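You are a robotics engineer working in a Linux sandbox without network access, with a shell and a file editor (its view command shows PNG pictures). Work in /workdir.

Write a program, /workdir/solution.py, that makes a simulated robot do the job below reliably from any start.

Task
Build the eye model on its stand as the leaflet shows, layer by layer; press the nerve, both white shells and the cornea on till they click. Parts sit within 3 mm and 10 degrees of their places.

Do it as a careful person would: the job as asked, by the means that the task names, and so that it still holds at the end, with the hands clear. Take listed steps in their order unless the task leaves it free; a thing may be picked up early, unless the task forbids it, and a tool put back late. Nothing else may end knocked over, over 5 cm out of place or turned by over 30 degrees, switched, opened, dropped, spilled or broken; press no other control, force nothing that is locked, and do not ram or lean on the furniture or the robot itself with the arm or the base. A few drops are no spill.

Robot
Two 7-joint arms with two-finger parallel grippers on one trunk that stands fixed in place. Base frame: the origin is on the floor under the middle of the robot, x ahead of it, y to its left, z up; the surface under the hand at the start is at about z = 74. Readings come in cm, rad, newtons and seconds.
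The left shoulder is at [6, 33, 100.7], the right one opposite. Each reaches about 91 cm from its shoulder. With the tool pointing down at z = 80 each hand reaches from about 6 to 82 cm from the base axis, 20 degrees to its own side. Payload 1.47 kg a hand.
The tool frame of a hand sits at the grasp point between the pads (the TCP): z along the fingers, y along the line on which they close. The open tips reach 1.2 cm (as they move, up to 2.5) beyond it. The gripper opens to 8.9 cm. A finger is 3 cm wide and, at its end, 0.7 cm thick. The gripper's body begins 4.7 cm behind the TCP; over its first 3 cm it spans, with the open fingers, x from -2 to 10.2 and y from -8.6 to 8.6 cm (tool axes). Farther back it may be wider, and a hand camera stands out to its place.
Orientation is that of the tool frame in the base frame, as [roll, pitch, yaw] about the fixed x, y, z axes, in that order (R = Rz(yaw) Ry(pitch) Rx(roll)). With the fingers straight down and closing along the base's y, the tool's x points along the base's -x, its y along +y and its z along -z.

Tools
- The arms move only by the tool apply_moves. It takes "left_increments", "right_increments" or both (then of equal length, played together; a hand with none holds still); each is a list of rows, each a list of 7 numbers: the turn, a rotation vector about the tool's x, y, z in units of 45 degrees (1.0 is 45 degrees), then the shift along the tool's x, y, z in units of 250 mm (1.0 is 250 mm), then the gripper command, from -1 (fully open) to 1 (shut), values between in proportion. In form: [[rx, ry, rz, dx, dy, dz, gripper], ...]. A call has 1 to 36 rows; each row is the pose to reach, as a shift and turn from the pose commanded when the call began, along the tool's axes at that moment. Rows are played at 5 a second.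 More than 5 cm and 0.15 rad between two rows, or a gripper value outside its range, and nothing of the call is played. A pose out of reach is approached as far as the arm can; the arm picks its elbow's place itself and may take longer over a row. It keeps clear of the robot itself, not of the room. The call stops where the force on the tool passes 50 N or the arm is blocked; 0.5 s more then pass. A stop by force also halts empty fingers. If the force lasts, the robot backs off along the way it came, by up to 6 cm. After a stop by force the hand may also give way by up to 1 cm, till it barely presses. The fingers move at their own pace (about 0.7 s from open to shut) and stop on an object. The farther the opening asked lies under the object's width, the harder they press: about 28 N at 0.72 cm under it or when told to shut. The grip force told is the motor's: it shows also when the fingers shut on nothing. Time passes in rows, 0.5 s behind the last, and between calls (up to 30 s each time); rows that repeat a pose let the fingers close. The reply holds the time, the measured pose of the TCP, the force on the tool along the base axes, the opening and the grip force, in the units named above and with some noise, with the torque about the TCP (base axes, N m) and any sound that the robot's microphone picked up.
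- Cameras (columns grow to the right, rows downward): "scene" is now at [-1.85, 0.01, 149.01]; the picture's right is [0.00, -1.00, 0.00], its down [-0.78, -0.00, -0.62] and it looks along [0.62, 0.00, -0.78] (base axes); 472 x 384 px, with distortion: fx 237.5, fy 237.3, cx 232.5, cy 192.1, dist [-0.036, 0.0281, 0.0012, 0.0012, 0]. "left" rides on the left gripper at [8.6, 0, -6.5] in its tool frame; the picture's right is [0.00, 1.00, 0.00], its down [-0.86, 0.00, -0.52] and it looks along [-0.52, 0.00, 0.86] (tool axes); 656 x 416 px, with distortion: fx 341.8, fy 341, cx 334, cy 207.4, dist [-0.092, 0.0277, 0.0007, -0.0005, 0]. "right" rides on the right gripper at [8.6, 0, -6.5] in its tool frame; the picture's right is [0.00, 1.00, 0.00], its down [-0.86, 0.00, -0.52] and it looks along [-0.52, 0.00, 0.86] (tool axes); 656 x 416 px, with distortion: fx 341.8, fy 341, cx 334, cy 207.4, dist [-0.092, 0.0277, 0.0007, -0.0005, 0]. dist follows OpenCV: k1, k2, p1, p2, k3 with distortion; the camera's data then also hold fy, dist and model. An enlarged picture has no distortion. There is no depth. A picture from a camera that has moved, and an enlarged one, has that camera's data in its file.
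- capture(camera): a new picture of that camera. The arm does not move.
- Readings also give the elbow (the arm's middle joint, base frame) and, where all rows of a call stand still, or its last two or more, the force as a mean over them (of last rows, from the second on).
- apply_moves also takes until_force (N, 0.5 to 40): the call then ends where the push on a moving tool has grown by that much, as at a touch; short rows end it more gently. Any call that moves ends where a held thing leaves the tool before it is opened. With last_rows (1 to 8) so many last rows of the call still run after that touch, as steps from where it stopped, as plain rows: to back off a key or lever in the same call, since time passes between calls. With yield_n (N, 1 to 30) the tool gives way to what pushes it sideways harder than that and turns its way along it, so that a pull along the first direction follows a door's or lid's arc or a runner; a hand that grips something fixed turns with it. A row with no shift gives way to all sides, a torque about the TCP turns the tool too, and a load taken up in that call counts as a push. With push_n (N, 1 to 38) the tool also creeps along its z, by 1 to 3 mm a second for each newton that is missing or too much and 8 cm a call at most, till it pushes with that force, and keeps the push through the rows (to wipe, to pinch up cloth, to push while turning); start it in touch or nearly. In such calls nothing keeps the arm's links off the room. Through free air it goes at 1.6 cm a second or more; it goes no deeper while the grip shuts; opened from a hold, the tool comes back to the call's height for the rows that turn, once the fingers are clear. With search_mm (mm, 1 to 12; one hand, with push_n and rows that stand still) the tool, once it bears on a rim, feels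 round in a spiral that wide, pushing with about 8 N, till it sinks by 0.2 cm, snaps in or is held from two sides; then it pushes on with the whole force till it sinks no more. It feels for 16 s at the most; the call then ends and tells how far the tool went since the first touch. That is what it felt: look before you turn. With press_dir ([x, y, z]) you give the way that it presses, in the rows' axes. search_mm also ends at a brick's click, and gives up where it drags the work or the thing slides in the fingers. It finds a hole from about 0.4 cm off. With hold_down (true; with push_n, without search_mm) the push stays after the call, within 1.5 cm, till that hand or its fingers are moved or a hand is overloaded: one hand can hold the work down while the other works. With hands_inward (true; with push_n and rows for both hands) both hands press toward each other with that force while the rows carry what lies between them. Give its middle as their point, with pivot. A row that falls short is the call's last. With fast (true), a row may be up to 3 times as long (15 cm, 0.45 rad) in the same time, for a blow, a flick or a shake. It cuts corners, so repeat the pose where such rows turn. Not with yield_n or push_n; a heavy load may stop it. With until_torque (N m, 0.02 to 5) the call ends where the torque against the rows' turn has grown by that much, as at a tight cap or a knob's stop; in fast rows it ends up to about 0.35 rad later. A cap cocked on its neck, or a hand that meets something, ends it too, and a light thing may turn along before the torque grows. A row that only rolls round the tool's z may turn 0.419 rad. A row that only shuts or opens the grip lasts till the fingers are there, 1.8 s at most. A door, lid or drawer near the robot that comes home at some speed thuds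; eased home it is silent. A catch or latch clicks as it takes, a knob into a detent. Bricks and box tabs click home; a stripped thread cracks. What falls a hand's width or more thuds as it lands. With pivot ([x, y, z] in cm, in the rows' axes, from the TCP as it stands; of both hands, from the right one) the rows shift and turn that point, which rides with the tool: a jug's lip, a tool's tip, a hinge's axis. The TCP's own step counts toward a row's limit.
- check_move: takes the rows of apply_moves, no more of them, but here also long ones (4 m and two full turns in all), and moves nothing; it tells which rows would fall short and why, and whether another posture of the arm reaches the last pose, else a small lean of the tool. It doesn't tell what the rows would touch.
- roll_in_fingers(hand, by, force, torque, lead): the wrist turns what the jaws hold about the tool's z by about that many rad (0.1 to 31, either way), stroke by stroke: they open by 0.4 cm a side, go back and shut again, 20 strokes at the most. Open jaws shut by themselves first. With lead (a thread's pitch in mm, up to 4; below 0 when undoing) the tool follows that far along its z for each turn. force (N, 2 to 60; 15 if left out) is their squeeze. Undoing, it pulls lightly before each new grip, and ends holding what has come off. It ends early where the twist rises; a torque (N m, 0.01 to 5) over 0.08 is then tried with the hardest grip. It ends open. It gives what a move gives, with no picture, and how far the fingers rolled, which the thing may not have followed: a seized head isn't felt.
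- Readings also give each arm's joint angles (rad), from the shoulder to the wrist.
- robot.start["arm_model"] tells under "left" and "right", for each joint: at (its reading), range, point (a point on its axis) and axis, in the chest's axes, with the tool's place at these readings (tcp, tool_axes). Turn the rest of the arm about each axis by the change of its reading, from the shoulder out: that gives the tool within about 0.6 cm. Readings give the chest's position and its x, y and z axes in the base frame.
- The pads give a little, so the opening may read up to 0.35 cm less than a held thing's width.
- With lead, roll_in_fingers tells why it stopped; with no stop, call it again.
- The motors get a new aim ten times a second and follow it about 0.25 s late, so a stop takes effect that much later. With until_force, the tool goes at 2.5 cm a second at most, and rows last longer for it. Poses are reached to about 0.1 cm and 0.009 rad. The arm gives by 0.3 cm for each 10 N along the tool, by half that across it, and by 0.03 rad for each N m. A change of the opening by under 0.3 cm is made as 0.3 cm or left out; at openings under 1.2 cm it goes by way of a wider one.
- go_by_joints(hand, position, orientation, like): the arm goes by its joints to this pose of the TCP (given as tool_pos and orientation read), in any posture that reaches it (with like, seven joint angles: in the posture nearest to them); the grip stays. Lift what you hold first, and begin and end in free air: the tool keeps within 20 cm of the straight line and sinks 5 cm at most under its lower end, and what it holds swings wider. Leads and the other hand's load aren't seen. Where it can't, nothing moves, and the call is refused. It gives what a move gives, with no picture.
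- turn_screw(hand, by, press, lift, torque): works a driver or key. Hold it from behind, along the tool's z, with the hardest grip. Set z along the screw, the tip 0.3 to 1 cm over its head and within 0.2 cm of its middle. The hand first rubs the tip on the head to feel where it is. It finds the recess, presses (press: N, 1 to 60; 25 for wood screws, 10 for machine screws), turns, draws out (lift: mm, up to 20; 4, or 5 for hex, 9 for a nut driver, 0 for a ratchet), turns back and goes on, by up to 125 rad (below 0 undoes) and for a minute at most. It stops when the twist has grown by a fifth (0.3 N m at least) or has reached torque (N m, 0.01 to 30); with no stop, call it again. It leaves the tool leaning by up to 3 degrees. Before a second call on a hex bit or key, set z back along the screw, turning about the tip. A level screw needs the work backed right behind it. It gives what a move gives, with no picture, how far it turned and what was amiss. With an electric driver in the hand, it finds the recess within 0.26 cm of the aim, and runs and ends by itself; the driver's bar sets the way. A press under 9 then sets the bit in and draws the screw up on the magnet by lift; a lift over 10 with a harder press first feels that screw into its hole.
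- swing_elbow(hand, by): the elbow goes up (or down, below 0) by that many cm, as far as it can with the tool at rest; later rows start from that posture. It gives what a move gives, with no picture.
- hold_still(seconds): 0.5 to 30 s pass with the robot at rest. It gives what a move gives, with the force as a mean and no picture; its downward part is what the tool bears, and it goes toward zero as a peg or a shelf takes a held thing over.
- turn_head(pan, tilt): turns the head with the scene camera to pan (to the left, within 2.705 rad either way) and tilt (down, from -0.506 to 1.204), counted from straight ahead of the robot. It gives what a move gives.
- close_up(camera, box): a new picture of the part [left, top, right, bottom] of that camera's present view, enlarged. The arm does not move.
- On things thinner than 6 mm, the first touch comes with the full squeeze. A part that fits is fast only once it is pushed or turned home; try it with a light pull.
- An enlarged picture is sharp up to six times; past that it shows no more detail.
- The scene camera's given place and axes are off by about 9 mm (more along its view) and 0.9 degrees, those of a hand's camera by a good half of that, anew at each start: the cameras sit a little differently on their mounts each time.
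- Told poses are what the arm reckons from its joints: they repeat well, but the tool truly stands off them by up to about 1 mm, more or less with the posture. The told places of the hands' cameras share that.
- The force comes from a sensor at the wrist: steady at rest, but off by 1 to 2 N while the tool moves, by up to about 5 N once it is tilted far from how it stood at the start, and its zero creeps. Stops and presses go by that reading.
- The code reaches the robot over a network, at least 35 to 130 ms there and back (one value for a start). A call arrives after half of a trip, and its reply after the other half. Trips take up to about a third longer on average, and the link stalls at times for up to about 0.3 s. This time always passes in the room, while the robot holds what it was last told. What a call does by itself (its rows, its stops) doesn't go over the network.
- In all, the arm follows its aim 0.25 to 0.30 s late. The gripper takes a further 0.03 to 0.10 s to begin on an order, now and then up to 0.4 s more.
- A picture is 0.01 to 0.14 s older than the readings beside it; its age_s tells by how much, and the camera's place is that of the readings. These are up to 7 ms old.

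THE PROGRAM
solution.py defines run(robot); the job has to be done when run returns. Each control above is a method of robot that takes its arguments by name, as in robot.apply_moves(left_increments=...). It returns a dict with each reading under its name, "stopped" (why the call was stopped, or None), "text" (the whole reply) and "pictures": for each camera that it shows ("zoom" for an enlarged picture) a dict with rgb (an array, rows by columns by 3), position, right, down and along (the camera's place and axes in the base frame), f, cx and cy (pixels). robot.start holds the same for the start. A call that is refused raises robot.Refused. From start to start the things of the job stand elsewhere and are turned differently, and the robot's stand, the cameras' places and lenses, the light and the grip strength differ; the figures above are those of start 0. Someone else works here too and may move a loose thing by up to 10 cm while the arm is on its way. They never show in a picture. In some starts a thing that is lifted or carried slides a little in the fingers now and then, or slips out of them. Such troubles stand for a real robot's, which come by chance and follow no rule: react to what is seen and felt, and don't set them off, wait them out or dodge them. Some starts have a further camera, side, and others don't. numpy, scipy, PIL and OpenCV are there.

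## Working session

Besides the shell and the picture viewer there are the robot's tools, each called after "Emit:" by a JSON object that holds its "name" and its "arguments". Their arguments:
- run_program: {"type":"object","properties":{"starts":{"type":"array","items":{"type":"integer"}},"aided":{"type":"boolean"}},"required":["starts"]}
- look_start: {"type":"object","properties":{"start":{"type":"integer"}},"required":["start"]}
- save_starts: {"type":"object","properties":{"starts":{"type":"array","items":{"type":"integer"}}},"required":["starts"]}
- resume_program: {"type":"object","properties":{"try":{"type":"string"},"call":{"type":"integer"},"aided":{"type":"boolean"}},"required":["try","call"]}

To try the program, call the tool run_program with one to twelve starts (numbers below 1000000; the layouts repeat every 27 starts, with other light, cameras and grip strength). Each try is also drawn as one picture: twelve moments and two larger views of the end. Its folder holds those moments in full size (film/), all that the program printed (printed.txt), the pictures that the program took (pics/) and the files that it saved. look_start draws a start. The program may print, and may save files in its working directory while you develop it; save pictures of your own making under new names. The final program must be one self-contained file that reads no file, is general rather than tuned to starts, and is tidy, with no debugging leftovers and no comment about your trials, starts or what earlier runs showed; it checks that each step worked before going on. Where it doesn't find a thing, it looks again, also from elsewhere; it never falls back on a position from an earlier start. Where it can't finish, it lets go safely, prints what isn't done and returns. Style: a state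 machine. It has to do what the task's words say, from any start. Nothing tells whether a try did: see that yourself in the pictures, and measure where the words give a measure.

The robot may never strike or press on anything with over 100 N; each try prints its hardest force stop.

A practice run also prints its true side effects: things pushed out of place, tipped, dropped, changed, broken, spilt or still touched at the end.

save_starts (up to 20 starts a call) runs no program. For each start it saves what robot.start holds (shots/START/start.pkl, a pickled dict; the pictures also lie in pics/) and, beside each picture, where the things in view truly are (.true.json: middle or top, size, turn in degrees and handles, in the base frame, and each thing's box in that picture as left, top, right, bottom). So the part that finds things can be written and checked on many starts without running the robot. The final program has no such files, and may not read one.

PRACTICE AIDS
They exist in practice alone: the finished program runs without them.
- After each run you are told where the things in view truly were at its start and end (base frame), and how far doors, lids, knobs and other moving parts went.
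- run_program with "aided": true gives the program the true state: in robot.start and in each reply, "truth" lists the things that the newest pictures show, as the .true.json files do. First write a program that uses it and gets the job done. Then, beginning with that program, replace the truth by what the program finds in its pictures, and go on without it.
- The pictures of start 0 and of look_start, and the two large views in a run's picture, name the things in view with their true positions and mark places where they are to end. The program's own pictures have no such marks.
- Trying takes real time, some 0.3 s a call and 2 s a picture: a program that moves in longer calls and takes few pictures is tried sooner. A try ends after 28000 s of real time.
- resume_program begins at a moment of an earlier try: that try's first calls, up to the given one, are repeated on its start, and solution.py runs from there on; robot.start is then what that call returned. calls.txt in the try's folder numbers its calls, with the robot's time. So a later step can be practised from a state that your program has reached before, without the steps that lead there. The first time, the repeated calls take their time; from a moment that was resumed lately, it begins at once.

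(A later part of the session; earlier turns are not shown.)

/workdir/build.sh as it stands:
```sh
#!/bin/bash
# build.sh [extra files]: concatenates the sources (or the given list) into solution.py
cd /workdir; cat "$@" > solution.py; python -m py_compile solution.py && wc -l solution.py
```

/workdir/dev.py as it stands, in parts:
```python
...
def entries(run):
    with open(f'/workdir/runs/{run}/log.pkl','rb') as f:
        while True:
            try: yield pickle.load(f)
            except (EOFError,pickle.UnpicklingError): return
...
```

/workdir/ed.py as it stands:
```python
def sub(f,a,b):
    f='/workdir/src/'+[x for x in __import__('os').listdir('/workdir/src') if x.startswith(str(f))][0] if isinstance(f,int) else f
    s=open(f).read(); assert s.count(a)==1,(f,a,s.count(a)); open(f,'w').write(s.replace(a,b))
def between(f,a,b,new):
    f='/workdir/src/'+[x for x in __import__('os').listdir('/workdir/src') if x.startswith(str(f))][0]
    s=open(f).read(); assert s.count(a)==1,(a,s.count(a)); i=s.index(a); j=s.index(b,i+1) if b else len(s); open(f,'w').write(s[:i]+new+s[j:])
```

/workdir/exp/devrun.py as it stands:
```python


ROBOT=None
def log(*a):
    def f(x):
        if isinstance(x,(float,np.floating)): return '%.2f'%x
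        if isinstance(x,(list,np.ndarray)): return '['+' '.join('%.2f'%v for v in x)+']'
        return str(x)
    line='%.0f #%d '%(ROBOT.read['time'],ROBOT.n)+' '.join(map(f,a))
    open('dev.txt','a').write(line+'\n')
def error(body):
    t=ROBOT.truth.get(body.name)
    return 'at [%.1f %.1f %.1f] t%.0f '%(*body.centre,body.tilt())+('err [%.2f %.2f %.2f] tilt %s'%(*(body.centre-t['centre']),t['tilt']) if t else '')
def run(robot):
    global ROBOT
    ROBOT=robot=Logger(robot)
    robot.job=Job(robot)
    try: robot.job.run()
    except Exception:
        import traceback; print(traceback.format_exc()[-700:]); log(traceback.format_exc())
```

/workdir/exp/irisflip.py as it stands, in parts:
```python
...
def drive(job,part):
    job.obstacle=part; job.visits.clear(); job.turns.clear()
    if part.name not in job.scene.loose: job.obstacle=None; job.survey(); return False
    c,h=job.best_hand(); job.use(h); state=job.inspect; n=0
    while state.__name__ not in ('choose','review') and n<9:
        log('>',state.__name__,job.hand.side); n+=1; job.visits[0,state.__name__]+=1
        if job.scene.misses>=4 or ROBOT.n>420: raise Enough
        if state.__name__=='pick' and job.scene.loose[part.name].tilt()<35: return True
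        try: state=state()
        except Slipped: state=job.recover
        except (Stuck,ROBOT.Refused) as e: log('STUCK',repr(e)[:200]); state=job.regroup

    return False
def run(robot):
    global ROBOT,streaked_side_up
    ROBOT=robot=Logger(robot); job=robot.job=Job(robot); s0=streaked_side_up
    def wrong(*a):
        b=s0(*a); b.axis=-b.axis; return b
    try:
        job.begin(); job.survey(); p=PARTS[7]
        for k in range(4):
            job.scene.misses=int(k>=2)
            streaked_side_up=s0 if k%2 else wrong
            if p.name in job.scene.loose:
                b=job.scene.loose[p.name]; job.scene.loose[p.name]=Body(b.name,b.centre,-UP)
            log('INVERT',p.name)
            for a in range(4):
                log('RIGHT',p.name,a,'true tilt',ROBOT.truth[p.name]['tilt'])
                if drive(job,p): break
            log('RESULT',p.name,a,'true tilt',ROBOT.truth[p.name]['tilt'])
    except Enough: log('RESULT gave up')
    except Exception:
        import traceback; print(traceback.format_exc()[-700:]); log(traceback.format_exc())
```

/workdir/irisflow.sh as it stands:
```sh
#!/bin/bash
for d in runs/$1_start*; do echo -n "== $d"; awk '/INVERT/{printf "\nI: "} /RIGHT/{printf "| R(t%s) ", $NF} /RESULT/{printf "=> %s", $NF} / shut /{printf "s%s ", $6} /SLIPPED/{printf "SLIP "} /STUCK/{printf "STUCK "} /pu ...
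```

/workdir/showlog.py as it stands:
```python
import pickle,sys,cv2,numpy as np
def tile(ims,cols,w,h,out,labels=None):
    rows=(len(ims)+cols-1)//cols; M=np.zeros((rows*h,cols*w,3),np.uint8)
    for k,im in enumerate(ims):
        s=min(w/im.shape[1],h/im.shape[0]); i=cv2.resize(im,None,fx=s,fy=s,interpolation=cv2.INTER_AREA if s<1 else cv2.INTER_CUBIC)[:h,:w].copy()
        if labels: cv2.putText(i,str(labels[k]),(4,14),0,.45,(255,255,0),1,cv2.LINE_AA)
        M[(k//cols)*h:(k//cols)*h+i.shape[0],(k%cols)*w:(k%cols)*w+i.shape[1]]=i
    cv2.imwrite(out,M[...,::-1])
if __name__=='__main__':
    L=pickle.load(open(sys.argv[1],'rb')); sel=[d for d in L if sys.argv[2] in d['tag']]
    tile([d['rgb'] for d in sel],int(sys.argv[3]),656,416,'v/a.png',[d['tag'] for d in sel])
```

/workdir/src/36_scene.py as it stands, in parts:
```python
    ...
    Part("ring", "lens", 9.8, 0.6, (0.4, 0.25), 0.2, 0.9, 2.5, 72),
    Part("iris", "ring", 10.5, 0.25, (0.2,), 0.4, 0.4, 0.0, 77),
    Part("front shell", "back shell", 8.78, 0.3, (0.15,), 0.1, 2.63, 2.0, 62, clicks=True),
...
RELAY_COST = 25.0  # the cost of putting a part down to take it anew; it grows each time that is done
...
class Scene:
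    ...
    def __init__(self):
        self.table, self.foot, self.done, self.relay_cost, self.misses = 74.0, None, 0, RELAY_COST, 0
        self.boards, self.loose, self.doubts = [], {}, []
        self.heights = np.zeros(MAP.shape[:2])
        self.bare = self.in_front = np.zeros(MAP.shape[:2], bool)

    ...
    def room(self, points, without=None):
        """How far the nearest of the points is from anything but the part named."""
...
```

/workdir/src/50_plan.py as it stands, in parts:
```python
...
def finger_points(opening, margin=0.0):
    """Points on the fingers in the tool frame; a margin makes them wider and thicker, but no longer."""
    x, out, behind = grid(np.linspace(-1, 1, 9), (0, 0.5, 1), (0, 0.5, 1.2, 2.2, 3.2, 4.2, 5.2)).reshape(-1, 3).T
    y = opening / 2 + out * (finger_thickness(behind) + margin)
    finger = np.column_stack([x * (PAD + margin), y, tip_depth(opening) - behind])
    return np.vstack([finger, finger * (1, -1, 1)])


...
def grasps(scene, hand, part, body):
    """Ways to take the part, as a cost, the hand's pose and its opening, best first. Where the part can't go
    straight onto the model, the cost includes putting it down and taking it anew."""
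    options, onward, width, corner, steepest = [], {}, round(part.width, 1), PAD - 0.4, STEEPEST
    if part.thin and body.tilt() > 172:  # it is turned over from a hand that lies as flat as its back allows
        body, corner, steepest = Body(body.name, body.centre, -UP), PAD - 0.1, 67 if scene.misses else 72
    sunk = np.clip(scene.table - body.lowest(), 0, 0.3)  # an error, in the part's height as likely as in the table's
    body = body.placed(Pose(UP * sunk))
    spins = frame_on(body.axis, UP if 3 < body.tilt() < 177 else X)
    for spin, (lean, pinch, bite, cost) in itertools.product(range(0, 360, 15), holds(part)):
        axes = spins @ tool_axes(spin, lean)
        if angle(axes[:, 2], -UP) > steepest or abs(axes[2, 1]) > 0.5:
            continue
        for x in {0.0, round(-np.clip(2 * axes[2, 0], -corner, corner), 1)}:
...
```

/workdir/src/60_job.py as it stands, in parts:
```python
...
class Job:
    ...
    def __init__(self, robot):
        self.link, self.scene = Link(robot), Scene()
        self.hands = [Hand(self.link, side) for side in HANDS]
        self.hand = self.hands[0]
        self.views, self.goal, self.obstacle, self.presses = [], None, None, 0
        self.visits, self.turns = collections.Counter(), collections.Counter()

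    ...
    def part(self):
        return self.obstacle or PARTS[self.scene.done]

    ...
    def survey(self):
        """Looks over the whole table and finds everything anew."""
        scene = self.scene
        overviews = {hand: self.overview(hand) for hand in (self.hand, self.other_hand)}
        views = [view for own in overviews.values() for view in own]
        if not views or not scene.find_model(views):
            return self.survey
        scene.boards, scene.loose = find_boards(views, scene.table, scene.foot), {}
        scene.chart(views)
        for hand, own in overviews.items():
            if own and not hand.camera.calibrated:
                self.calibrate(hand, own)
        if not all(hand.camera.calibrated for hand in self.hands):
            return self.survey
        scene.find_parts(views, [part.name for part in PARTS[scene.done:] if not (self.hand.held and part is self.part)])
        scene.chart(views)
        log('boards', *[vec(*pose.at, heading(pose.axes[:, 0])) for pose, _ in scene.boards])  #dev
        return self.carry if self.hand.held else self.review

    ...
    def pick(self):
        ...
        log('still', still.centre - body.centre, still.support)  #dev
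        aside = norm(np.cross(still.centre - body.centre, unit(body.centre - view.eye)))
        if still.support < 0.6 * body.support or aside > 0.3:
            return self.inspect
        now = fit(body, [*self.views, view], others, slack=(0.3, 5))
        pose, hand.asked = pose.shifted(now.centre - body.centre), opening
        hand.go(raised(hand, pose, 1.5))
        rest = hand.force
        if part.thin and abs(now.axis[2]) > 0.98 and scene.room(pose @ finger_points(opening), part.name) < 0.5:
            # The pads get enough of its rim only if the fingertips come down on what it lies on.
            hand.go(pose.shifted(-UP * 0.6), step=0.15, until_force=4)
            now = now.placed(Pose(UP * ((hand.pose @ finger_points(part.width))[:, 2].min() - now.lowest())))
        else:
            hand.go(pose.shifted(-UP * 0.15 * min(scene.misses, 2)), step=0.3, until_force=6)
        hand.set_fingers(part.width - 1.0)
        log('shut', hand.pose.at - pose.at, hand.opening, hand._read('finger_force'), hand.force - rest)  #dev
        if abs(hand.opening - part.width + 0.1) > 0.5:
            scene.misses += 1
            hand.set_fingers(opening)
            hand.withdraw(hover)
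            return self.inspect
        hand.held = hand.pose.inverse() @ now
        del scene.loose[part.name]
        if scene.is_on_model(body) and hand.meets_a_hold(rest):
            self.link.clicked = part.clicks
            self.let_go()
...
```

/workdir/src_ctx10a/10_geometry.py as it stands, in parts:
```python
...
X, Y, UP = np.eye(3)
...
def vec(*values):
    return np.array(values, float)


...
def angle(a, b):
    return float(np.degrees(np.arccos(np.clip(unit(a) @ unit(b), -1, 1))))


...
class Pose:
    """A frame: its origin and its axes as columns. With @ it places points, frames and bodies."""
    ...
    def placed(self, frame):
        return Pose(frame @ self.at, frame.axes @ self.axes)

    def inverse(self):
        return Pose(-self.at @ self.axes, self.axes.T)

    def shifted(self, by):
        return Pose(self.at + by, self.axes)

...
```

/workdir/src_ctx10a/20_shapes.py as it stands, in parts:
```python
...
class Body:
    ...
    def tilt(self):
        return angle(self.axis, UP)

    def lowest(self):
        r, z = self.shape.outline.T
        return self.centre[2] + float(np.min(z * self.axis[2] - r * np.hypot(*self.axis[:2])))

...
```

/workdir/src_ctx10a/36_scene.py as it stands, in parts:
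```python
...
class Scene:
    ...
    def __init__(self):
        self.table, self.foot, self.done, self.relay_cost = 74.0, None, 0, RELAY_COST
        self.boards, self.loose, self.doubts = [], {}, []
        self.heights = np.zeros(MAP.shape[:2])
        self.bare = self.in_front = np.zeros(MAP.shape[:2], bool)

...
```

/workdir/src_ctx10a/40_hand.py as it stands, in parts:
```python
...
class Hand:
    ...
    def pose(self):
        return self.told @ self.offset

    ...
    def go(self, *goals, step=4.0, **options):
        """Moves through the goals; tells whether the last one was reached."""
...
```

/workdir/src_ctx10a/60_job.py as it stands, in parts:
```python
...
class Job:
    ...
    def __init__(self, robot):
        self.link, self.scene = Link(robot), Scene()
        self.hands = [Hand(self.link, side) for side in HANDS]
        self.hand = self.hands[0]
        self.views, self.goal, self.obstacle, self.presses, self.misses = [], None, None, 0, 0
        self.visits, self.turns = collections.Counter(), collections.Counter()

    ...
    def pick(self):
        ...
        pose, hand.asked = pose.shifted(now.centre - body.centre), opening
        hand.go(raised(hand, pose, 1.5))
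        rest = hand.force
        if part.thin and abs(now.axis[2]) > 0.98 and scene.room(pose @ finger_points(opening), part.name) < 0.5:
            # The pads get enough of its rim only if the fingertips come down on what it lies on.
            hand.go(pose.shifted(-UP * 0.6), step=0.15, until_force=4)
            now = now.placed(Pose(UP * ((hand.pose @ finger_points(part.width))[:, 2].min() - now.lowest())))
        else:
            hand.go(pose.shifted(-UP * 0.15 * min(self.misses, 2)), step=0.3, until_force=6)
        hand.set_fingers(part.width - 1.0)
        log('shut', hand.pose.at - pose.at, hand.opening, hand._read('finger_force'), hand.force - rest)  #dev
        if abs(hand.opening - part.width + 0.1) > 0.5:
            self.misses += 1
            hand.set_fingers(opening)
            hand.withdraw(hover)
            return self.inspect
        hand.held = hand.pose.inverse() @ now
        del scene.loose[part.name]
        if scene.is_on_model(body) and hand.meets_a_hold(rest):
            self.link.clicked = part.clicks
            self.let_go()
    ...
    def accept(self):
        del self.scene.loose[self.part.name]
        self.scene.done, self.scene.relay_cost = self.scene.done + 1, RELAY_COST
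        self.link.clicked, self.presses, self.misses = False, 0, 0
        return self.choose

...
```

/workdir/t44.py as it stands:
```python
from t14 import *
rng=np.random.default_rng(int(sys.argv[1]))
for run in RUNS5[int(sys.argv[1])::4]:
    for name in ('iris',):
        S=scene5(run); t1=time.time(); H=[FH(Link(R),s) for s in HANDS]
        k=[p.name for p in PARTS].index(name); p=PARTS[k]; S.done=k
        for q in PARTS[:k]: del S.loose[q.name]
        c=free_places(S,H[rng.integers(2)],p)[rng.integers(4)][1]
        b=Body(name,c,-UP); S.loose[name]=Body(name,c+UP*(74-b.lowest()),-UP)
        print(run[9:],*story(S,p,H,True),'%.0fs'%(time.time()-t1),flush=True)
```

Emit:
{"name": "run_program", "arguments": {"starts": [1013,1020,1022,1023], "aided": true}}

```text
start 1013: the program ran to its end; ended at 425 s after 251 calls; force stops 0; side effects: none; picture: runs/034_start1013/film.png
truly, at the start (base frame, cm): model stand middle [58.1, 1.0, 75.2], turned 112.0 degrees; choroid cup middle [59.1, 15.1, 75.8], turned 87.0 degrees; retina cup middle [75.9, -9.8, 76.2], turned -72.0 degrees; vitreous body middle [66.7, -14.6, 76.3], turned -102.0 degrees; model lens middle [60.5, -12.2, 76.0], turned -90.0 degrees; ciliary ring middle [59.8, 23.2, 75.3], turned 161.0 degrees; iris disc middle [68.3, 17.0, 75.8], turned -83.0 degrees; optic nerve middle [68.5, 28.2, 75.6], turned -71.0 degrees; back sclera shell middle [76.5, 29.7, 76.5], turned -20.0 degrees; front sclera shell middle [76.6, -25.2, 75.8], turned 169.0 degrees; cornea middle [58.3, -20.7, 75.5], turned 110.0 degrees; right model board middle [66.7, -16.7, 74.8], turned -90.0 degrees; left model board middle [68.8, 21.6, 74.9], turned -83.0 degrees; orange t-shirt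 middle [65.2, 48.7, 76.8], its own corners (two of the hem, then the upper outer ends) [[58.9, 50.5, 74.2], [61.7, 41.8, 74.2], [64.8, 39.1, 74.1], [60.8, 57.0, 74.1]], the middle of its top edge [75.1, 46.6, 74.2], 20% lying open
truly, at the end (base frame, cm): model stand middle [58.1, 1.0, 75.2], turned 112.0 degrees; choroid cup middle [59.1, 15.1, 75.8], turned 88.0 degrees; retina cup middle [75.9, -9.8, 76.2], turned -72.0 degrees; vitreous body middle [66.7, -14.6, 76.3], turned -102.0 degrees; model lens middle [60.5, -12.2, 76.0], turned -90.0 degrees; ciliary ring middle [59.8, 23.2, 75.3], turned 161.0 degrees; iris disc middle [51.8, 20.6, 74.2], turned 48.0 degrees; front sclera shell middle [76.6, -25.2, 75.8], turned 169.0 degrees; left model board middle [68.8, 21.6, 74.9], turned -83.0 degrees; orange t-shirt middle [65.2, 48.7, 76.8], its own corners (two of the hem, then the upper outer ends) [[58.9, 50.5, 74.2], [61.7, 41.8, 74.2], [64.8, 39.1, 74.1], [60.8, 57.0, 74.1]], the middle of its top edge [75.1, 46.6, 74.2], 20% lying open; right model board middle [66.7, -16.7, 74.8], turned -90.0 degrees; eye model leaflet middle [91.4, -2.6, 87.3], turned -89.0 degrees

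start 1020: the program ran to its end; ended at 389 s after 212 calls; force stops 0; side effects: none; picture: runs/034_start1020/film.png
truly, at the start (base frame, cm): model stand middle [49.9, 2.4, 75.2], turned 96.0 degrees; choroid cup middle [46.2, 21.5, 75.8], turned -118.0 degrees; retina cup middle [65.4, -13.7, 76.2], turned 19.0 degrees; vitreous body middle [59.0, -14.1, 76.2], turned 175.0 degrees; model lens middle [50.5, -12.2, 76.0], turned -90.0 degrees; ciliary ring middle [46.9, 13.8, 75.1], turned 168.0 degrees; iris disc middle [55.4, 16.7, 75.8], turned -94.0 degrees; optic nerve middle [48.7, 27.3, 75.6], turned 5.0 degrees; back sclera shell middle [61.3, 27.5, 76.5], turned 44.0 degrees; front sclera shell middle [66.6, -25.6, 75.8], turned 10.0 degrees; cornea middle [52.9, -7.5, 75.2], turned 119.0 degrees; left model board middle [56.7, 21.1, 74.9], turned -94.0 degrees; orange t-shirt middle [55.2, 48.7, 76.8], its own corners (two of the hem, then the upper outer ends) [[48.9, 50.5, 74.2], [51.7, 41.8, 74.2], [54.8, 39.1, 74.1], [50.8, 56.9, 74.1]], the middle of its top edge [65.1, 46.6, 74.2], 20% lying open; right model board middle [56.7, -16.7, 74.8], turned -90.0 degrees; eye model leaflet middle [81.7, 13.9, 87.3], turned -98.0 degrees
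truly, at the end (base frame, cm): model stand middle [49.9, 2.4, 75.2], turned 96.0 degrees; choroid cup middle [46.2, 21.6, 75.8], turned -119.0 degrees; retina cup middle [65.4, -13.7, 76.2], turned 19.0 degrees; vitreous body middle [59.0, -14.1, 76.2], turned 175.0 degrees; model lens middle [50.5, -12.2, 76.0], turned -90.0 degrees; ciliary ring middle [46.9, 13.8, 75.1], turned 168.0 degrees; iris disc middle [55.7, -35.1, 74.2], turned 122.0 degrees; optic nerve middle [48.7, 27.3, 75.6], turned 5.0 degrees; back sclera shell middle [61.3, 27.5, 76.5], turned 44.0 degrees; front sclera shell middle [66.6, -25.6, 75.8], turned 10.0 degrees; cornea middle [52.9, -7.5, 75.2], turned 119.0 degrees; right model board middle [56.7, -16.7, 74.8], turned -90.0 degrees; orange t-shirt middle [55.2, 48.7, 76.8], its own corners (two of the hem, then the upper outer ends) [[48.9, 50.5, 74.2], [51.7, 41.8, 74.2], [54.8, 39.1, 74.1], [50.8, 56.9, 74.1]], the middle of its top edge [65.1, 46.6, 74.2], 20% lying open; left model board middle [56.7, 21.1, 74.9], turned -94.0 degrees

start 1022: the program ran to its end; ended at 497 s after 280 calls; force stops 0; side effects: none; picture: runs/034_start1022/film.png
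truly, at the start (base frame, cm): model stand middle [50.6, 8.3, 75.2], turned -154.0 degrees; choroid cup middle [63.5, 22.4, 76.2], turned 173.0 degrees; retina cup middle [65.4, -6.4, 76.2], turned -155.0 degrees; vitreous body middle [56.7, -7.9, 76.2], turned -88.0 degrees; model lens middle [51.0, -8.1, 76.0], turned -88.0 degrees; ciliary ring middle [51.2, 35.0, 75.4], turned 91.0 degrees; iris disc middle [54.3, 23.6, 75.8], turned -101.0 degrees; optic nerve middle [55.8, 33.5, 75.6], turned -124.0 degrees; back sclera shell middle [64.1, 29.8, 76.5], turned 75.0 degrees; front sclera shell middle [65.1, -20.7, 75.9], turned 80.0 degrees; cornea middle [47.5, -17.4, 75.3], turned 106.0 degrees; left model board middle [56.1, 27.8, 74.9], turned -101.0 degrees; right model board middle [57.4, -12.4, 74.8], turned -88.0 degrees; orange t-shirt middle [55.2, 53.7, 76.8], its own corners (two of the hem, then the upper outer ends) [[48.9, 55.5, 74.2], [51.7, 46.8, 74.2], [54.8, 44.1, 74.1], [50.8, 61.9, 74.1]], the middle of its top edge [65.1, 51.6, 74.2], 20% lying open
truly, at the end (base frame, cm): model stand middle [50.6, 8.3, 75.2], turned -154.0 degrees; choroid cup middle [63.5, 22.4, 76.2], turned 173.0 degrees; retina cup middle [65.4, -6.4, 76.2], turned -155.0 degrees; vitreous body middle [56.7, -7.9, 76.2], turned -88.0 degrees; model lens middle [51.0, -8.1, 76.0], turned -88.0 degrees; ciliary ring middle [51.2, 35.0, 75.4], turned 91.0 degrees; iris disc middle [42.6, -0.5, 74.2], turned 126.0 degrees; optic nerve middle [55.8, 33.5, 75.6], turned -124.0 degrees; back sclera shell middle [64.1, 29.8, 76.5], turned 75.0 degrees; front sclera shell middle [65.1, -20.7, 75.9], turned 80.0 degrees; cornea middle [47.5, -17.4, 75.3], turned 106.0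 degrees; right model board middle [57.4, -12.4, 74.8], turned -88.0 degrees; orange t-shirt middle [55.2, 53.7, 76.8], its own corners (two of the hem, then the upper outer ends) [[48.9, 55.5, 74.2], [51.7, 46.8, 74.2], [54.8, 44.1, 74.1], [50.8, 61.9, 74.1]], the middle of its top edge [65.1, 51.6, 74.2], 20% lying open; left model board middle [56.1, 27.8, 74.9], turned -101.0 degrees; eye model leaflet middle [83.9, 4.7, 87.3], turned -83.0 degrees

start 1023: the program ran to its end; ended at 322 s after 185 calls; force stops 0; side effects: none; picture: runs/034_start1023/film.png
truly, at the start (base frame, cm): model stand middle [61.5, 3.2, 75.2], turned 84.0 degrees; choroid cup middle [77.1, 12.9, 75.8], turned 141.0 degrees; retina cup middle [67.4, -11.3, 76.4], turned -178.0 degrees; vitreous body middle [56.1, -23.0, 75.7], turned 75.0 degrees; model lens middle [60.5, -12.2, 76.0], turned -90.0 degrees; ciliary ring middle [62.2, 24.0, 75.3], turned -91.0 degrees; iris disc middle [65.7, 15.3, 75.8], turned -91.0 degrees; optic nerve middle [66.1, 19.5, 75.6], turned 41.0 degrees; back sclera shell middle [72.7, 30.1, 75.8], turned 57.0 degrees; front sclera shell middle [70.3, -24.7, 76.1], turned -97.0 degrees; cornea middle [63.2, -16.9, 75.5], turned 178.0 degrees; left model board middle [66.7, 19.8, 74.9], turned -91.0 degrees; orange t-shirt middle [65.2, 48.7, 76.8], its own corners (two of the hem, then the upper outer ends) [[58.9, 50.5, 74.2], [61.7, 41.8, 74.2], [64.8, 39.1, 74.1], [60.8, 57.0, 74.1]], the middle of its top edge [75.1, 46.6, 74.2], 20% lying open; right model board middle [66.7, -16.7, 74.8], turned -90.0 degrees
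truly, at the end (base frame, cm): model stand middle [61.5, 3.2, 75.2], turned 84.0 degrees; choroid cup middle [77.1, 13.0, 75.8], turned 140.0 degrees; retina cup middle [67.4, -11.3, 76.4], turned -178.0 degrees; vitreous body middle [56.1, -23.0, 75.7], turned 75.0 degrees; model lens middle [60.5, -12.2, 76.0], turned -90.0 degrees; ciliary ring middle [62.2, 24.0, 75.3], turned -91.0 degrees; iris disc middle [41.6, -2.3, 74.2], turned -129.0 degrees; optic nerve middle [66.1, 19.5, 75.6], turned 41.0 degrees; back sclera shell middle [72.7, 30.1, 75.8], turned 57.0 degrees; front sclera shell middle [70.3, -24.7, 76.1], turned -97.0 degrees; right model board middle [66.7, -16.7, 74.8], turned -90.0 degrees; left model board middle [66.7, 19.8, 74.9], turned -91.0 degrees
```

```bash
cd /workdir; ./irisflow.sh 034
```

```text
== runs/034_start1013
I: | R(t0) i(-1.00,t0) s-0.22 put(z0.36 d0.11) | R(t90) i(-0.01,t90) s0.01 put(z0.64 d0.24) | R(t130) i(1.00,t130) => 130
I: | R(t130) i(-1.00,t130) s0.06 i(-1.00,t180) s0.02 put(z0.25 d1.45) | R(t180) i(-1.00,t180) s-0.02 put(z0.25 d1.39) | R(t90) i(0.01,t90) s-0.12 put(z0.90 d0.11) | R(t0) i(1.00,t0) => 0
I: | R(t0) i(-1.00,t0) s-0.01 put(z0.25 d1.46) | R(t105) i(1.00,t105) => 105
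I: | R(t105) i(-1.00,t105) s0.02 put(z0.26 d1.53) | R(t90) i(-0.01,t90) s-0.14 put(z0.69 d0.35) | R(t0) i(1.00,t0) => 0

== runs/034_start1020
I: | R(t0) i(-1.00,t0) s-0.20 put(z0.28 d1.55) | R(t110) i(1.00,t110) => 110
I: | R(t110) i(-1.00,t110) s0.11 i(-1.00,t110) s-0.06 put(z0.25 d1.29) | R(t180) i(0.35,t180) sv | R(t180) i(-1.00,t180) s-0.28 put(z0.23 d1.48) | R(t0) i(1.00,t0) => 0
I: | R(t0) i(-1.00,t0) s-0.23 put(z0.23 d1.45) | R(t105) i(1.00,t105) => 105
I: | R(t105) i(-1.00,t105) s-0.26 put(z0.23 d1.52) | R(t0) i(1.00,t0) => 0

== runs/034_start1022
I: | R(t0) i(-1.00,t0) s-0.21 put(z0.28 d0.21) | R(t105) i(1.00,t105) => 105
I: | R(t105) i(-1.00,t105) s0.05 i(-1.00,t180) s-0.01 put(z0.25 d1.37) | R(t90) i(-0.00,t90) s-0.14 put(z0.90 d0.11) | R(t0) i(1.00,t0) => 0
I: | R(t0) i(-1.00,t0) s0.05 put(z0.25 d1.40) | R(t0) i(-1.00,t0) s0.01 put(z0.26 d1.51) | R(t0) i(-1.00,t0) s-0.06 put(z0.25 d1.41) | R(t90) i(-0.01,t90) s-0.17 put(z0.90 d0.11) => 180
I: | R(t180) i(-1.00,t180) s-0.05 put(z0.26 d1.45) | R(t90) i(-0.01,t90) s-0.18 put(z0.82 d0.16) | R(t0) i(1.00,t0) => 0

== runs/034_start1023
I: | R(t0) i(-1.00,t0) s-0.25 put(z0.25 d0.19) | R(t105) i(1.00,t105) => 105
I: | R(t105) i(-1.00,t105) s0.03 i(-1.00,t180) s-0.10 put(z0.24 d1.37) | R(t90) i(-0.01,t90) s-0.23 put(z0.77 d0.13) | R(t0) i(1.00,t0) => 0
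I: | R(t0) i(-1.00,t0) s-0.05 put(z0.25 d1.50) | R(t180) i(1.00,t180) => 180
I: | R(t180) i(-1.00,t180) s-0.09 put(z0.24 d1.27) | R(t0) i(1.00,t0) => 0
```

```bash
cd /workdir && python - <<'E'
from ed import *
sub(50,"PAD - 0.1, 67 if scene.misses else 72","PAD - 0.1, 67.0")
sub(36,'''0.4, 0.4, 0.0, 77),''','''0.4, 0.4, 0.0, 82.5),''')
sub(36,'''        self.table, self.foot, self.done, self.relay_cost, self.misses = 74.0, None, 0, RELAY_COST, 0
''','''        self.table, self.foot, self.done, self.relay_cost = 74.0, None, 0, RELAY_COST
''')
sub(60,"self.views, self.goal, self.obstacle, self.presses = [], None, None, 0","self.views, self.goal, self.obstacle, self.presses, self.misses = [], None, None, 0, 0")
sub(60,"min(scene.misses, 2)","min(self.misses, 2)")
sub(60,"            scene.misses += 1","            self.misses += 1")
sub(60,'''        scene = self.scene
        del scene.loose[self.part.name]
        scene.done, scene.relay_cost, scene.misses = scene.done + 1, RELAY_COST, 0
        self.link.clicked, self.presses = False, 0
''','''        del self.scene.loose[self.part.name]
        self.scene.done, self.scene.relay_cost = self.scene.done + 1, RELAY_COST
        self.link.clicked, self.presses, self.misses = False, 0, 0
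''')
E
sed -i 's/job.scene.misses=int(k>=2)/job.misses=0/; s/job.scene.misses/job.misses/g' exp/irisflip.py; ./build.sh src/*.py exp/logger.py exp/devrun.py exp/irisflip.py; timeout 500 python t44.py 0
```

```text
2037 solution.py
27 iris: l t180 c76 -65@-120 put c40 +35@45 t80 d0.6 (45 7); l t0 c16 -0@0 place c2 -0@0 11s
31 iris: l t180 c71 -65@45 put c34 +35@45 t80 d0.6 (47 5); l t0 c17 -0@0 place c2 -0@0 11s
37 iris: r t180 c71 -65@-45 put c39 +35@-165 t80 d0.6 (56 -28); r t0 c17 -0@0 place c2 -0@0 9s
```

Emit:
{"name": "run_program", "arguments": {"starts": [1013,1022,1023], "aided": true}}

```text
start 1013: the program ran to its end; ended at 465 s after 253 calls; force stops 0; side effects: none; picture: runs/035_start1013/film.png
truly, at the start (base frame, cm): model stand middle [58.1, 1.0, 75.2], turned 112.0 degrees; choroid cup middle [59.1, 15.1, 75.8], turned 87.0 degrees; retina cup middle [75.9, -9.8, 76.2], turned -72.0 degrees; vitreous body middle [66.7, -14.6, 76.3], turned -102.0 degrees; model lens middle [60.5, -12.2, 76.0], turned -90.0 degrees; ciliary ring middle [59.8, 23.2, 75.3], turned 161.0 degrees; iris disc middle [68.3, 17.0, 75.8], turned -83.0 degrees; optic nerve middle [68.5, 28.2, 75.6], turned -71.0 degrees; back sclera shell middle [76.5, 29.7, 76.5], turned -20.0 degrees; front sclera shell middle [76.6, -25.2, 75.8], turned 169.0 degrees; cornea middle [58.3, -20.7, 75.5], turned 110.0 degrees; right model board middle [66.7, -16.7, 74.8], turned -90.0 degrees; left model board middle [68.8, 21.6, 74.9], turned -83.0 degrees; orange t-shirt middle [65.2, 48.7, 76.8], its own corners (two of the hem, then the upper outer ends) [[58.9, 50.5, 74.2], [61.7, 41.8, 74.2], [64.8, 39.1, 74.1], [60.8, 57.0, 74.1]], the middle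 of its top edge [75.1, 46.6, 74.2], 20% lying open
truly, at the end (base frame, cm): model stand middle [58.1, 1.0, 75.2], turned 112.0 degrees; choroid cup middle [59.1, 15.1, 75.8], turned 88.0 degrees; retina cup middle [75.9, -9.8, 76.2], turned -72.0 degrees; vitreous body middle [66.7, -14.6, 76.3], turned -102.0 degrees; model lens middle [60.5, -12.2, 76.0], turned -90.0 degrees; ciliary ring middle [59.8, 23.2, 75.3], turned 161.0 degrees; iris disc middle [49.4, 9.6, 74.2], turned -129.0 degrees; front sclera shell middle [76.6, -25.2, 75.8], turned 169.0 degrees; left model board middle [68.8, 21.6, 74.9], turned -83.0 degrees; right model board middle [66.7, -16.7, 74.8], turned -90.0 degrees; eye model leaflet middle [91.4, -2.6, 87.3], turned -89.0 degrees; orange t-shirt middle [65.2, 48.7, 76.8], its own corners (two of the hem, then the upper outer ends) [[58.9, 50.5, 74.2], [61.7, 41.8, 74.2], [64.8, 39.1, 74.1], [60.8, 57.0, 74.1]], the middle of its top edge [75.1, 46.6, 74.2], 20% lying open

start 1022: the program ran to its end; ended at 396 s after 236 calls; force stops 0; side effects: none; picture: runs/035_start1022/film.png
truly, at the start (base frame, cm): model stand middle [50.6, 8.3, 75.2], turned -154.0 degrees; choroid cup middle [63.5, 22.4, 76.2], turned 173.0 degrees; retina cup middle [65.4, -6.4, 76.2], turned -155.0 degrees; vitreous body middle [56.7, -7.9, 76.2], turned -88.0 degrees; model lens middle [51.0, -8.1, 76.0], turned -88.0 degrees; ciliary ring middle [51.2, 35.0, 75.4], turned 91.0 degrees; iris disc middle [54.3, 23.6, 75.8], turned -101.0 degrees; optic nerve middle [55.8, 33.5, 75.6], turned -124.0 degrees; back sclera shell middle [64.1, 29.8, 76.5], turned 75.0 degrees; front sclera shell middle [65.1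, -20.7, 75.9], turned 80.0 degrees; cornea middle [47.5, -17.4, 75.3], turned 106.0 degrees; left model board middle [56.1, 27.8, 74.9], turned -101.0 degrees; right model board middle [57.4, -12.4, 74.8], turned -88.0 degrees; orange t-shirt middle [55.2, 53.7, 76.8], its own corners (two of the hem, then the upper outer ends) [[48.9, 55.5, 74.2], [51.7, 46.8, 74.2], [54.8, 44.1, 74.1], [50.8, 61.9, 74.1]], the middle of its top edge [65.1, 51.6, 74.2], 20% lying open
truly, at the end (base frame, cm): model stand middle [52.3, 3.1, 75.2], turned -155.0 degrees; choroid cup middle [63.5, 22.4, 76.2], turned 173.0 degrees; retina cup middle [65.4, -6.4, 76.2], turned -155.0 degrees; vitreous body middle [56.7, -7.9, 76.2], turned -88.0 degrees; model lens middle [51.0, -8.1, 76.0], turned -88.0 degrees; ciliary ring middle [51.2, 35.0, 75.4], turned 91.0 degrees; iris disc middle [42.9, -0.8, 74.2], turned 90.0 degrees; optic nerve middle [55.8, 33.5, 75.6], turned -124.0 degrees; back sclera shell middle [64.1, 29.8, 76.5], turned 75.0 degrees; front sclera shell middle [65.1, -20.7, 75.9], turned 80.0 degrees; cornea middle [47.5, -17.4, 75.3], turned 106.0 degrees; right model board middle [57.4, -12.4, 74.8], turned -88.0 degrees; orange t-shirt middle [55.2, 53.7, 76.8], its own corners (two of the hem, then the upper outer ends) [[48.9, 55.5, 74.2], [51.7, 46.8, 74.2], [54.8, 44.1, 74.1], [50.8, 61.9, 74.1]], the middle of its top edge [65.1, 51.6, 74.2], 20% lying open; left model board middle [56.1, 27.8, 74.9], turned -101.0 degrees; eye model leaflet middle [83.9, 4.7, 87.3], turned -83.0 degrees

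start 1023: the program ran to its end; ended at 385 s after 224 calls; force stops 0; side effects: none; picture: runs/035_start1023/film.png
truly, at the start (base frame, cm): model stand middle [61.5, 3.2, 75.2], turned 84.0 degrees; choroid cup middle [77.1, 12.9, 75.8], turned 141.0 degrees; retina cup middle [67.4, -11.3, 76.4], turned -178.0 degrees; vitreous body middle [56.1, -23.0, 75.7], turned 75.0 degrees; model lens middle [60.5, -12.2, 76.0], turned -90.0 degrees; ciliary ring middle [62.2, 24.0, 75.3], turned -91.0 degrees; iris disc middle [65.7, 15.3, 75.8], turned -91.0 degrees; optic nerve middle [66.1, 19.5, 75.6], turned 41.0 degrees; back sclera shell middle [72.7, 30.1, 75.8], turned 57.0 degrees; front sclera shell middle [70.3, -24.7, 76.1], turned -97.0 degrees; cornea middle [63.2, -16.9, 75.5], turned 178.0 degrees; left model board middle [66.7, 19.8, 74.9], turned -91.0 degrees; orange t-shirt middle [65.2, 48.7, 76.8], its own corners (two of the hem, then the upper outer ends) [[58.9, 50.5, 74.2], [61.7, 41.8, 74.2], [64.8, 39.1, 74.1], [60.8, 57.0, 74.1]], the middle of its top edge [75.1, 46.6, 74.2], 20% lying open; right model board middle [66.7, -16.7, 74.8], turned -90.0 degrees
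truly, at the end (base frame, cm): model stand middle [61.5, 3.2, 75.2], turned 84.0 degrees; choroid cup middle [77.1, 12.9, 75.8], turned 140.0 degrees; retina cup middle [67.4, -11.3, 76.4], turned -178.0 degrees; vitreous body middle [56.1, -23.0, 75.7], turned 75.0 degrees; model lens middle [60.5, -12.2, 76.0], turned -90.0 degrees; ciliary ring middle [62.2, 24.0, 75.3], turned -91.0 degrees; iris disc middle [49.6, 8.6, 74.2], turned 11.0 degrees; optic nerve middle [66.1, 19.5, 75.6], turned 41.0 degrees; back sclera shell middle [72.7, 30.1, 75.8], turned 57.0 degrees; front sclera shell middle [70.3, -24.7, 76.1], turned -97.0 degrees; left model board middle [66.7, 19.8, 74.9], turned -91.0 degrees; right model board middle [66.7, -16.7, 74.8], turned -90.0 degrees; orange t-shirt middle [65.2, 48.7, 76.8], its own corners (two of the hem, then the upper outer ends) [[58.9, 50.5, 74.2], [61.7, 41.8, 74.2], [64.8, 39.1, 74.1], [60.8, 57.0, 74.1]], the middle of its top edge [75.1, 46.6, 74.2], 20% lying open
```

```bash
cd /workdir; ./irisflow.sh 035
```

```text
== runs/035_start1013
I: | R(t0) i(-1.00,t0) s-0.13 put(z0.16 d0.49) | R(t100) i(1.00,t100) => 100
I: | R(t100) i(-1.00,t100) s-0.01 i(-1.00,t180) s-0.24 put(z0.16 d0.65) | R(t90) i(0.01,t90) s-0.15 put(z0.82 d0.29) | R(t0) i(1.00,t0) => 0
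I: | R(t0) i(-1.00,t0) s0.12 i(-1.00,t0) s-0.21 put(z0.21 d1.54) | R(t180) i(1.00,t180) => 180
I: | R(t180) i(-1.00,t180) s-0.02 i(-1.00,t180) s-0.10 put(z0.15 d0.63) | R(t180) i(-1.00,t180) s-0.17 put(z0.21 d1.52) | R(t0) i(1.00,t0) => 0

== runs/035_start1022
I: | R(t0) i(-1.00,t0) s-0.15 put(z0.17 d0.42) | R(t180) i(1.00,t180) => 180
I: | R(t180) i(-1.00,t180) s-0.36 put(z0.14 d0.24) | R(t90) i(0.00,t90) s-0.01 put(z0.91 d0.18) | R(t0) i(1.00,t0) => 0
I: | R(t0) i(-1.00,t0) s-0.34 put(z0.19 d1.37) | R(t90) i(-0.01,t90) s-0.01 put(z0.91 d0.16) | R(t180) i(1.00,t180) => 180
I: | R(t180) i(-1.00,t180) s0.02 i(-1.00,t180) s-0.21 put(z0.18 d0.52) | R(t90) i(0.01,t90) s-0.24 put(z0.82 d0.13) | R(t0) i(1.00,t0) => 0

== runs/035_start1023
I: | R(t0) i(-1.00,t0) s-0.16 put(z0.17 d0.42) | R(t180) i(1.00,t180) => 180
I: | R(t180) i(-1.00,t180) s0.02 i(-1.00,t180) s-0.14 put(z0.13 d0.58) | R(t90) i(0.00,t90) s-0.13 put(z0.90 d0.25) | R(t0) i(1.00,t0) => 0
I: | R(t0) i(-1.00,t0) s-0.31 put(z0.17 d0.55) | R(t180) i(1.00,t180) => 180
I: | R(t180) i(-1.00,t180) s0.04 i(-1.00,t180) s-0.16 put(z0.13 d0.53) | R(t90) i(0.00,t90) s-0.05 put(z0.91 d0.18) | R(t0) i(1.00,t0) => 0
```

```bash
cd /workdir && cat > t47.py <<'E'
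from dev import *
for run in sys.argv[1:]:
    E=[{k:v for k,v in e.items()} for e in entries(run)]
    L=open(f'runs/{run}/dev.txt').read().splitlines()
    for l in L:
        if ' shut ' in l:
            n=int(l.split()[1][1:]); e=[x for x in E if x.get('n')==n-1][0]; e2=[x for x in E if x.get('n')==n][0]; s=e['state']['side']; q=e['reply']; e0=[x for x in E if x.get('n')==n-2][0]['reply']
            P=Pose(q[s+'_tool_pos'],Rotation.from_euler('xyz',q[s+'_orientation']).as_matrix()); off=Pose(*e['state'][s][3]); P=P@off
            tr=None
            for x in E:
                if x.get('n',0)<n:
                    for t in x['reply'].get('truth') or []:
                        if t['name']=='iris disc': tr=t
            c=P.inverse()@vec(*tr['centre'])
            print(run[4:],n,e['kw'].get('until_force'),bool(q['stopped']),'lean %.1f'%angle(P.axes[:,2],-UP),'roll %.1f'%np.degrees(P.axes[2,1]),'tip h %.2f'%((P@finger_points(4.2))[:,2].min()-74),'iris in tool',c,'open',e2['reply'][s+'_opening'],'df',vec(*q[s+'_ft_force'])-e0[s+'_ft_force'],'tab %.2f'%e['state']['table'],tr['tilt'])
E
python t47.py 035_start1013 035_start1022 035_start1023 034_start1013 034_start1022
```

```text
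start1013 51 4 True lean 29.8 roll 0.1 tip h 0.87 iris in tool [-0.01  0.15  2.16] open 2.72 df [-0.7  0.7  0.8] tab 73.84 0
start1013 84 6 False lean 64.9 roll -0.0 tip h 0.43 iris in tool [ 0.26 -0.19  3.37] open 1.73 df [ 0.  -0.1  0. ] tab 73.84 100
start1013 101 6 False lean 65.1 roll -0.4 tip h 0.21 iris in tool [-1.5  -0.06  2.44] open 2.72 df [ 0.1  0.3 -0.2] tab 73.84 180
start1013 123 6 False lean 44.5 roll -0.2 tip h 0.97 iris in tool [-0.99  0.14  2.28] open 2.85 df [ 0.2 -0.1  0. ] tab 73.84 90
start1013 151 6 False lean 65.0 roll -0.1 tip h 0.48 iris in tool [-1.74 -0.12  2.52] open 1.76 df [0.6 0.2 0.1] tab 73.84 0
start1013 168 6 False lean 65.0 roll 0.1 tip h 0.21 iris in tool [-1.52 -0.1   2.36] open 2.75 df [ 0.7 -0.3 -0.1] tab 73.84 0
start1013 197 6 False lean 64.9 roll 0.3 tip h 0.38 iris in tool [-1.65 -0.07  2.5 ] open 1.79 df [0.  0.1 0.2] tab 73.84 180
start1013 213 6 False lean 65.1 roll 0.2 tip h 0.30 iris in tool [-1.67  0.15  2.26] open 2.75 df [ 0.   0.  -0.2] tab 73.84 180
start1013 238 6 False lean 64.9 roll 0.1 tip h 0.34 iris in tool [-1.58 -0.1   2.55] open 2.72 df [0.1 0.1 0.2] tab 73.84 180
start1022 51 4 True lean 30.2 roll 0.1 tip h 0.81 iris in tool [-0.05 -0.03  2.13] open 2.84 df [-0.6 -0.1  0.7] tab 73.94 0
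start1022 83 4 True lean 65.0 roll -0.0 tip h 0.02 iris in tool [-1.37  0.07  2.23] open 2.68 df [0.2 0.4 0.8] tab 73.94 180
start1022 105 6 False lean 54.8 roll 0.4 tip h 0.99 iris in tool [-0.97 -0.11  2.43] open 2.84 df [-0.4 -0.3 -0.2] tab 73.94 90
start1022 133 4 True lean 64.8 roll -0.0 tip h 0.02 iris in tool [-1.35  0.15  2.26] open 2.75 df [0.4 0.  1.2] tab 73.94 0
start1022 155 6 False lean 55.3 roll 0.4 tip h 1.00 iris in tool [-0.97 -0.24  2.46] open 2.84 df [0.2 0.  0.1] tab 73.94 90
start1022 183 6 False lean 64.8 roll -0.1 tip h 0.46 iris in tool [-1.81  0.15  2.33] open 1.76 df [ 0.2  0.  -0.2] tab 73.94 180
start1022 200 6 False lean 64.8 roll 0.0 tip h 0.25 iris in tool [-1.6   0.05  2.28] open 2.75 df [ 0.1  0.  -0.1] tab 73.94 180
start1022 222 6 False lean 44.6 roll -0.2 tip h 0.12 iris in tool [ 0.21 -0.1   2.27] open 2.84 df [-0.5 -0.1  0.3] tab 73.94 90
start1023 51 4 True lean 30.0 roll 0.1 tip h 0.83 iris in tool [-0.04  0.13  2.14] open 2.81 df [-0.6  0.3  0.3] tab 73.91 0
start1023 79 6 False lean 65.1 roll -0.0 tip h 0.45 iris in tool [-1.76 -0.07  2.41] open 1.73 df [-0.2  0.4  0. ] tab 73.91 180
start1023 95 6 False lean 65.1 roll 0.2 tip h 0.32 iris in tool [-1.62  0.06  2.4 ] open 2.75 df [-0.6 -0.4  0. ] tab 73.91 180
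start1023 116 6 False lean 49.9 roll 0.1 tip h 0.12 iris in tool [0.08 0.03 2.26] open 2.84 df [-0.4  0.1  0.2] tab 73.91 90
start1023 144 4 True lean 65.0 roll 0.1 tip h 0.02 iris in tool [-1.38 -0.06  2.2 ] open 2.81 df [0.  0.3 0.7] tab 73.91 0
start1023 173 6 False lean 64.8 roll 0.2 tip h 0.37 iris in tool [-1.64  0.03  2.49] open 1.73 df [ 0.  -0.1 -0.1] tab 73.91 180
start1023 189 6 False lean 65.0 roll -0.1 tip h 0.28 iris in tool [-1.62  0.02  2.31] open 2.84 df [0.  0.2 0.3] tab 73.91 180
start1023 210 6 False lean 49.8 roll -0.2 tip h 0.17 iris in tool [ 0.1  -0.01  2.36] open 2.84 df [-0.3  0.  -0.1] tab 73.91 90
start1013 51 4 True lean 35.3 roll 0.1 tip h 0.81 iris in tool [-0.15  0.1   2.33] open 2.75 df [-0.7  0.   0.8] tab 73.86 0
start1013 72 6 False lean 24.8 roll -0.0 tip h 0.83 iris in tool [-0.74  0.11  2.1 ] open 2.85 df [0.1 0.2 0. ] tab 73.86 90
start1013 99 6 False lean 70.0 roll 0.1 tip h 0.43 iris in tool [-0.8  -0.02  2.07] open 1.73 df [ 0.5 -0.3 -0.1] tab 73.86 130
start1013 114 4 True lean 35.0 roll -0.1 tip h 0.09 iris in tool [1.08 0.13 2.54] open 2.72 df [-0.1  0.1  0.6] tab 73.86 180
start1013 137 4 True lean 34.9 roll -0.1 tip h 0.05 iris in tool [1.06 0.19 2.49] open 2.75 df [-0.1  0.1  0.4] tab 73.86 180
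start1013 160 6 False lean 54.9 roll -0.2 tip h 0.96 iris in tool [-1.08  0.08  2.21] open 2.85 df [0.  0.  0.3] tab 73.86 90
start1013 187 4 True lean 35.0 roll 0.1 tip h 0.01 iris in tool [1.   0.14 2.49] open 2.75 df [-0.3  0.   0.7] tab 73.86 0
start1013 216 4 True lean 34.9 roll -0.1 tip h 0.05 iris in tool [-1.65  0.51  1.34] open 2.8 df [ 0.  -0.4  0.6] tab 73.86 105
start1013 237 6 False lean 35.7 roll -0.2 tip h 1.00 iris in tool [0.83 0.16 2.36] open 2.85 df [-0.1  0.2  0. ] tab 73.86 90
start1022 51 4 True lean 35.1 roll 0.1 tip h 0.83 iris in tool [ 0.03 -0.07  2.22] open 2.75 df [ 0.1 -0.4  0.8] tab 73.87 0
start1022 84 6 False lean 69.8 roll -0.0 tip h 0.49 iris in tool [-0.62 -1.34  1.84] open 1.76 df [0. 0. 0.] tab 73.87 105
start1022 100 4 True lean 35.1 roll -0.1 tip h -0.04 iris in tool [ 1.09 -0.25  2.37] open 2.68 df [-0.2  0.4  0.4] tab 73.87 180
start1022 123 6 False lean 45.1 roll 0.1 tip h 0.15 iris in tool [ 0.2  -0.17  2.31] open 2.84 df [ 0.  -0.1  0. ] tab 73.87 90
start1022 150 4 True lean 34.9 roll 0.1 tip h -0.03 iris in tool [ 1.24 -0.2   2.27] open 2.72 df [-0.2  0.1  0.5] tab 73.87 0
start1022 173 4 True lean 34.8 roll -0.2 tip h 0.04 iris in tool [ 1.18 -0.12  2.4 ] open 2.84 df [-0.6 -0.3  1. ] tab 73.87 0
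start1022 196 4 True lean 35.0 roll 0.0 tip h -0.03 iris in tool [ 1.13 -0.25  2.35] open 2.72 df [ 0.  -0.2  0.7] tab 73.87 0
start1022 219 6 False lean 46.0 roll 0.1 tip h 0.06 iris in tool [ 0.27 -0.19  2.28] open 2.84 df [ 0.2  0.2 -0.1] tab 73.87 90
start1022 240 4 True lean 35.1 roll -0.0 tip h 0.05 iris in tool [ 1.13 -0.17  2.44] open 2.72 df [0.4 0.2 0.2] tab 73.87 180
start1022 266 6 False lean 45.1 roll -0.2 tip h 0.01 iris in tool [ 0.3  -0.14  2.23] open 2.84 df [0.3 0.1 0. ] tab 73.87 90
```

```bash
cd /workdir && python - <<'E'
from ed import *
sub(50,"PAD - 0.1, 67.0","PAD - 0.1, 72.0")
sub(36,'''0.4, 0.4, 0.0, 82.5),''','''0.4, 0.4, 0.0, 78),''')
sub(60,'''        if part.thin and abs(now.axis[2]) > 0.98 and scene.room(pose @ finger_points(opening), part.name) < 0.5:
            # The pads get enough of its rim only if the fingertips come down on what it lies on.
            hand.go(pose.shifted(-UP * 0.6), step=0.15, until_force=4)
            now = now.placed(Pose(UP * ((hand.pose @ finger_points(part.width))[:, 2].min() - now.lowest())))
''','''        lies_low = now.tilt() < 12 and scene.room(pose @ finger_points(opening), part.name) < 0.5
        if part.thin and (lies_low or now.tilt() > 168):
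            # The pads get enough of its rim only if the fingertips come down on what it lies on.
            hand.go(pose.shifted(-UP * 0.7), step=0.15, until_force=4)
            if hand.stopped:
                now = now.placed(Pose(UP * ((hand.pose @ finger_points(part.width))[:, 2].min() - now.lowest())))
''')
E
./build.sh src/*.py exp/logger.py exp/devrun.py exp/irisflip.py; grep -h "grasp" runs/02[0-3]_start*/dev.txt | wc -l
```

```text
2039 solution.py
399
```

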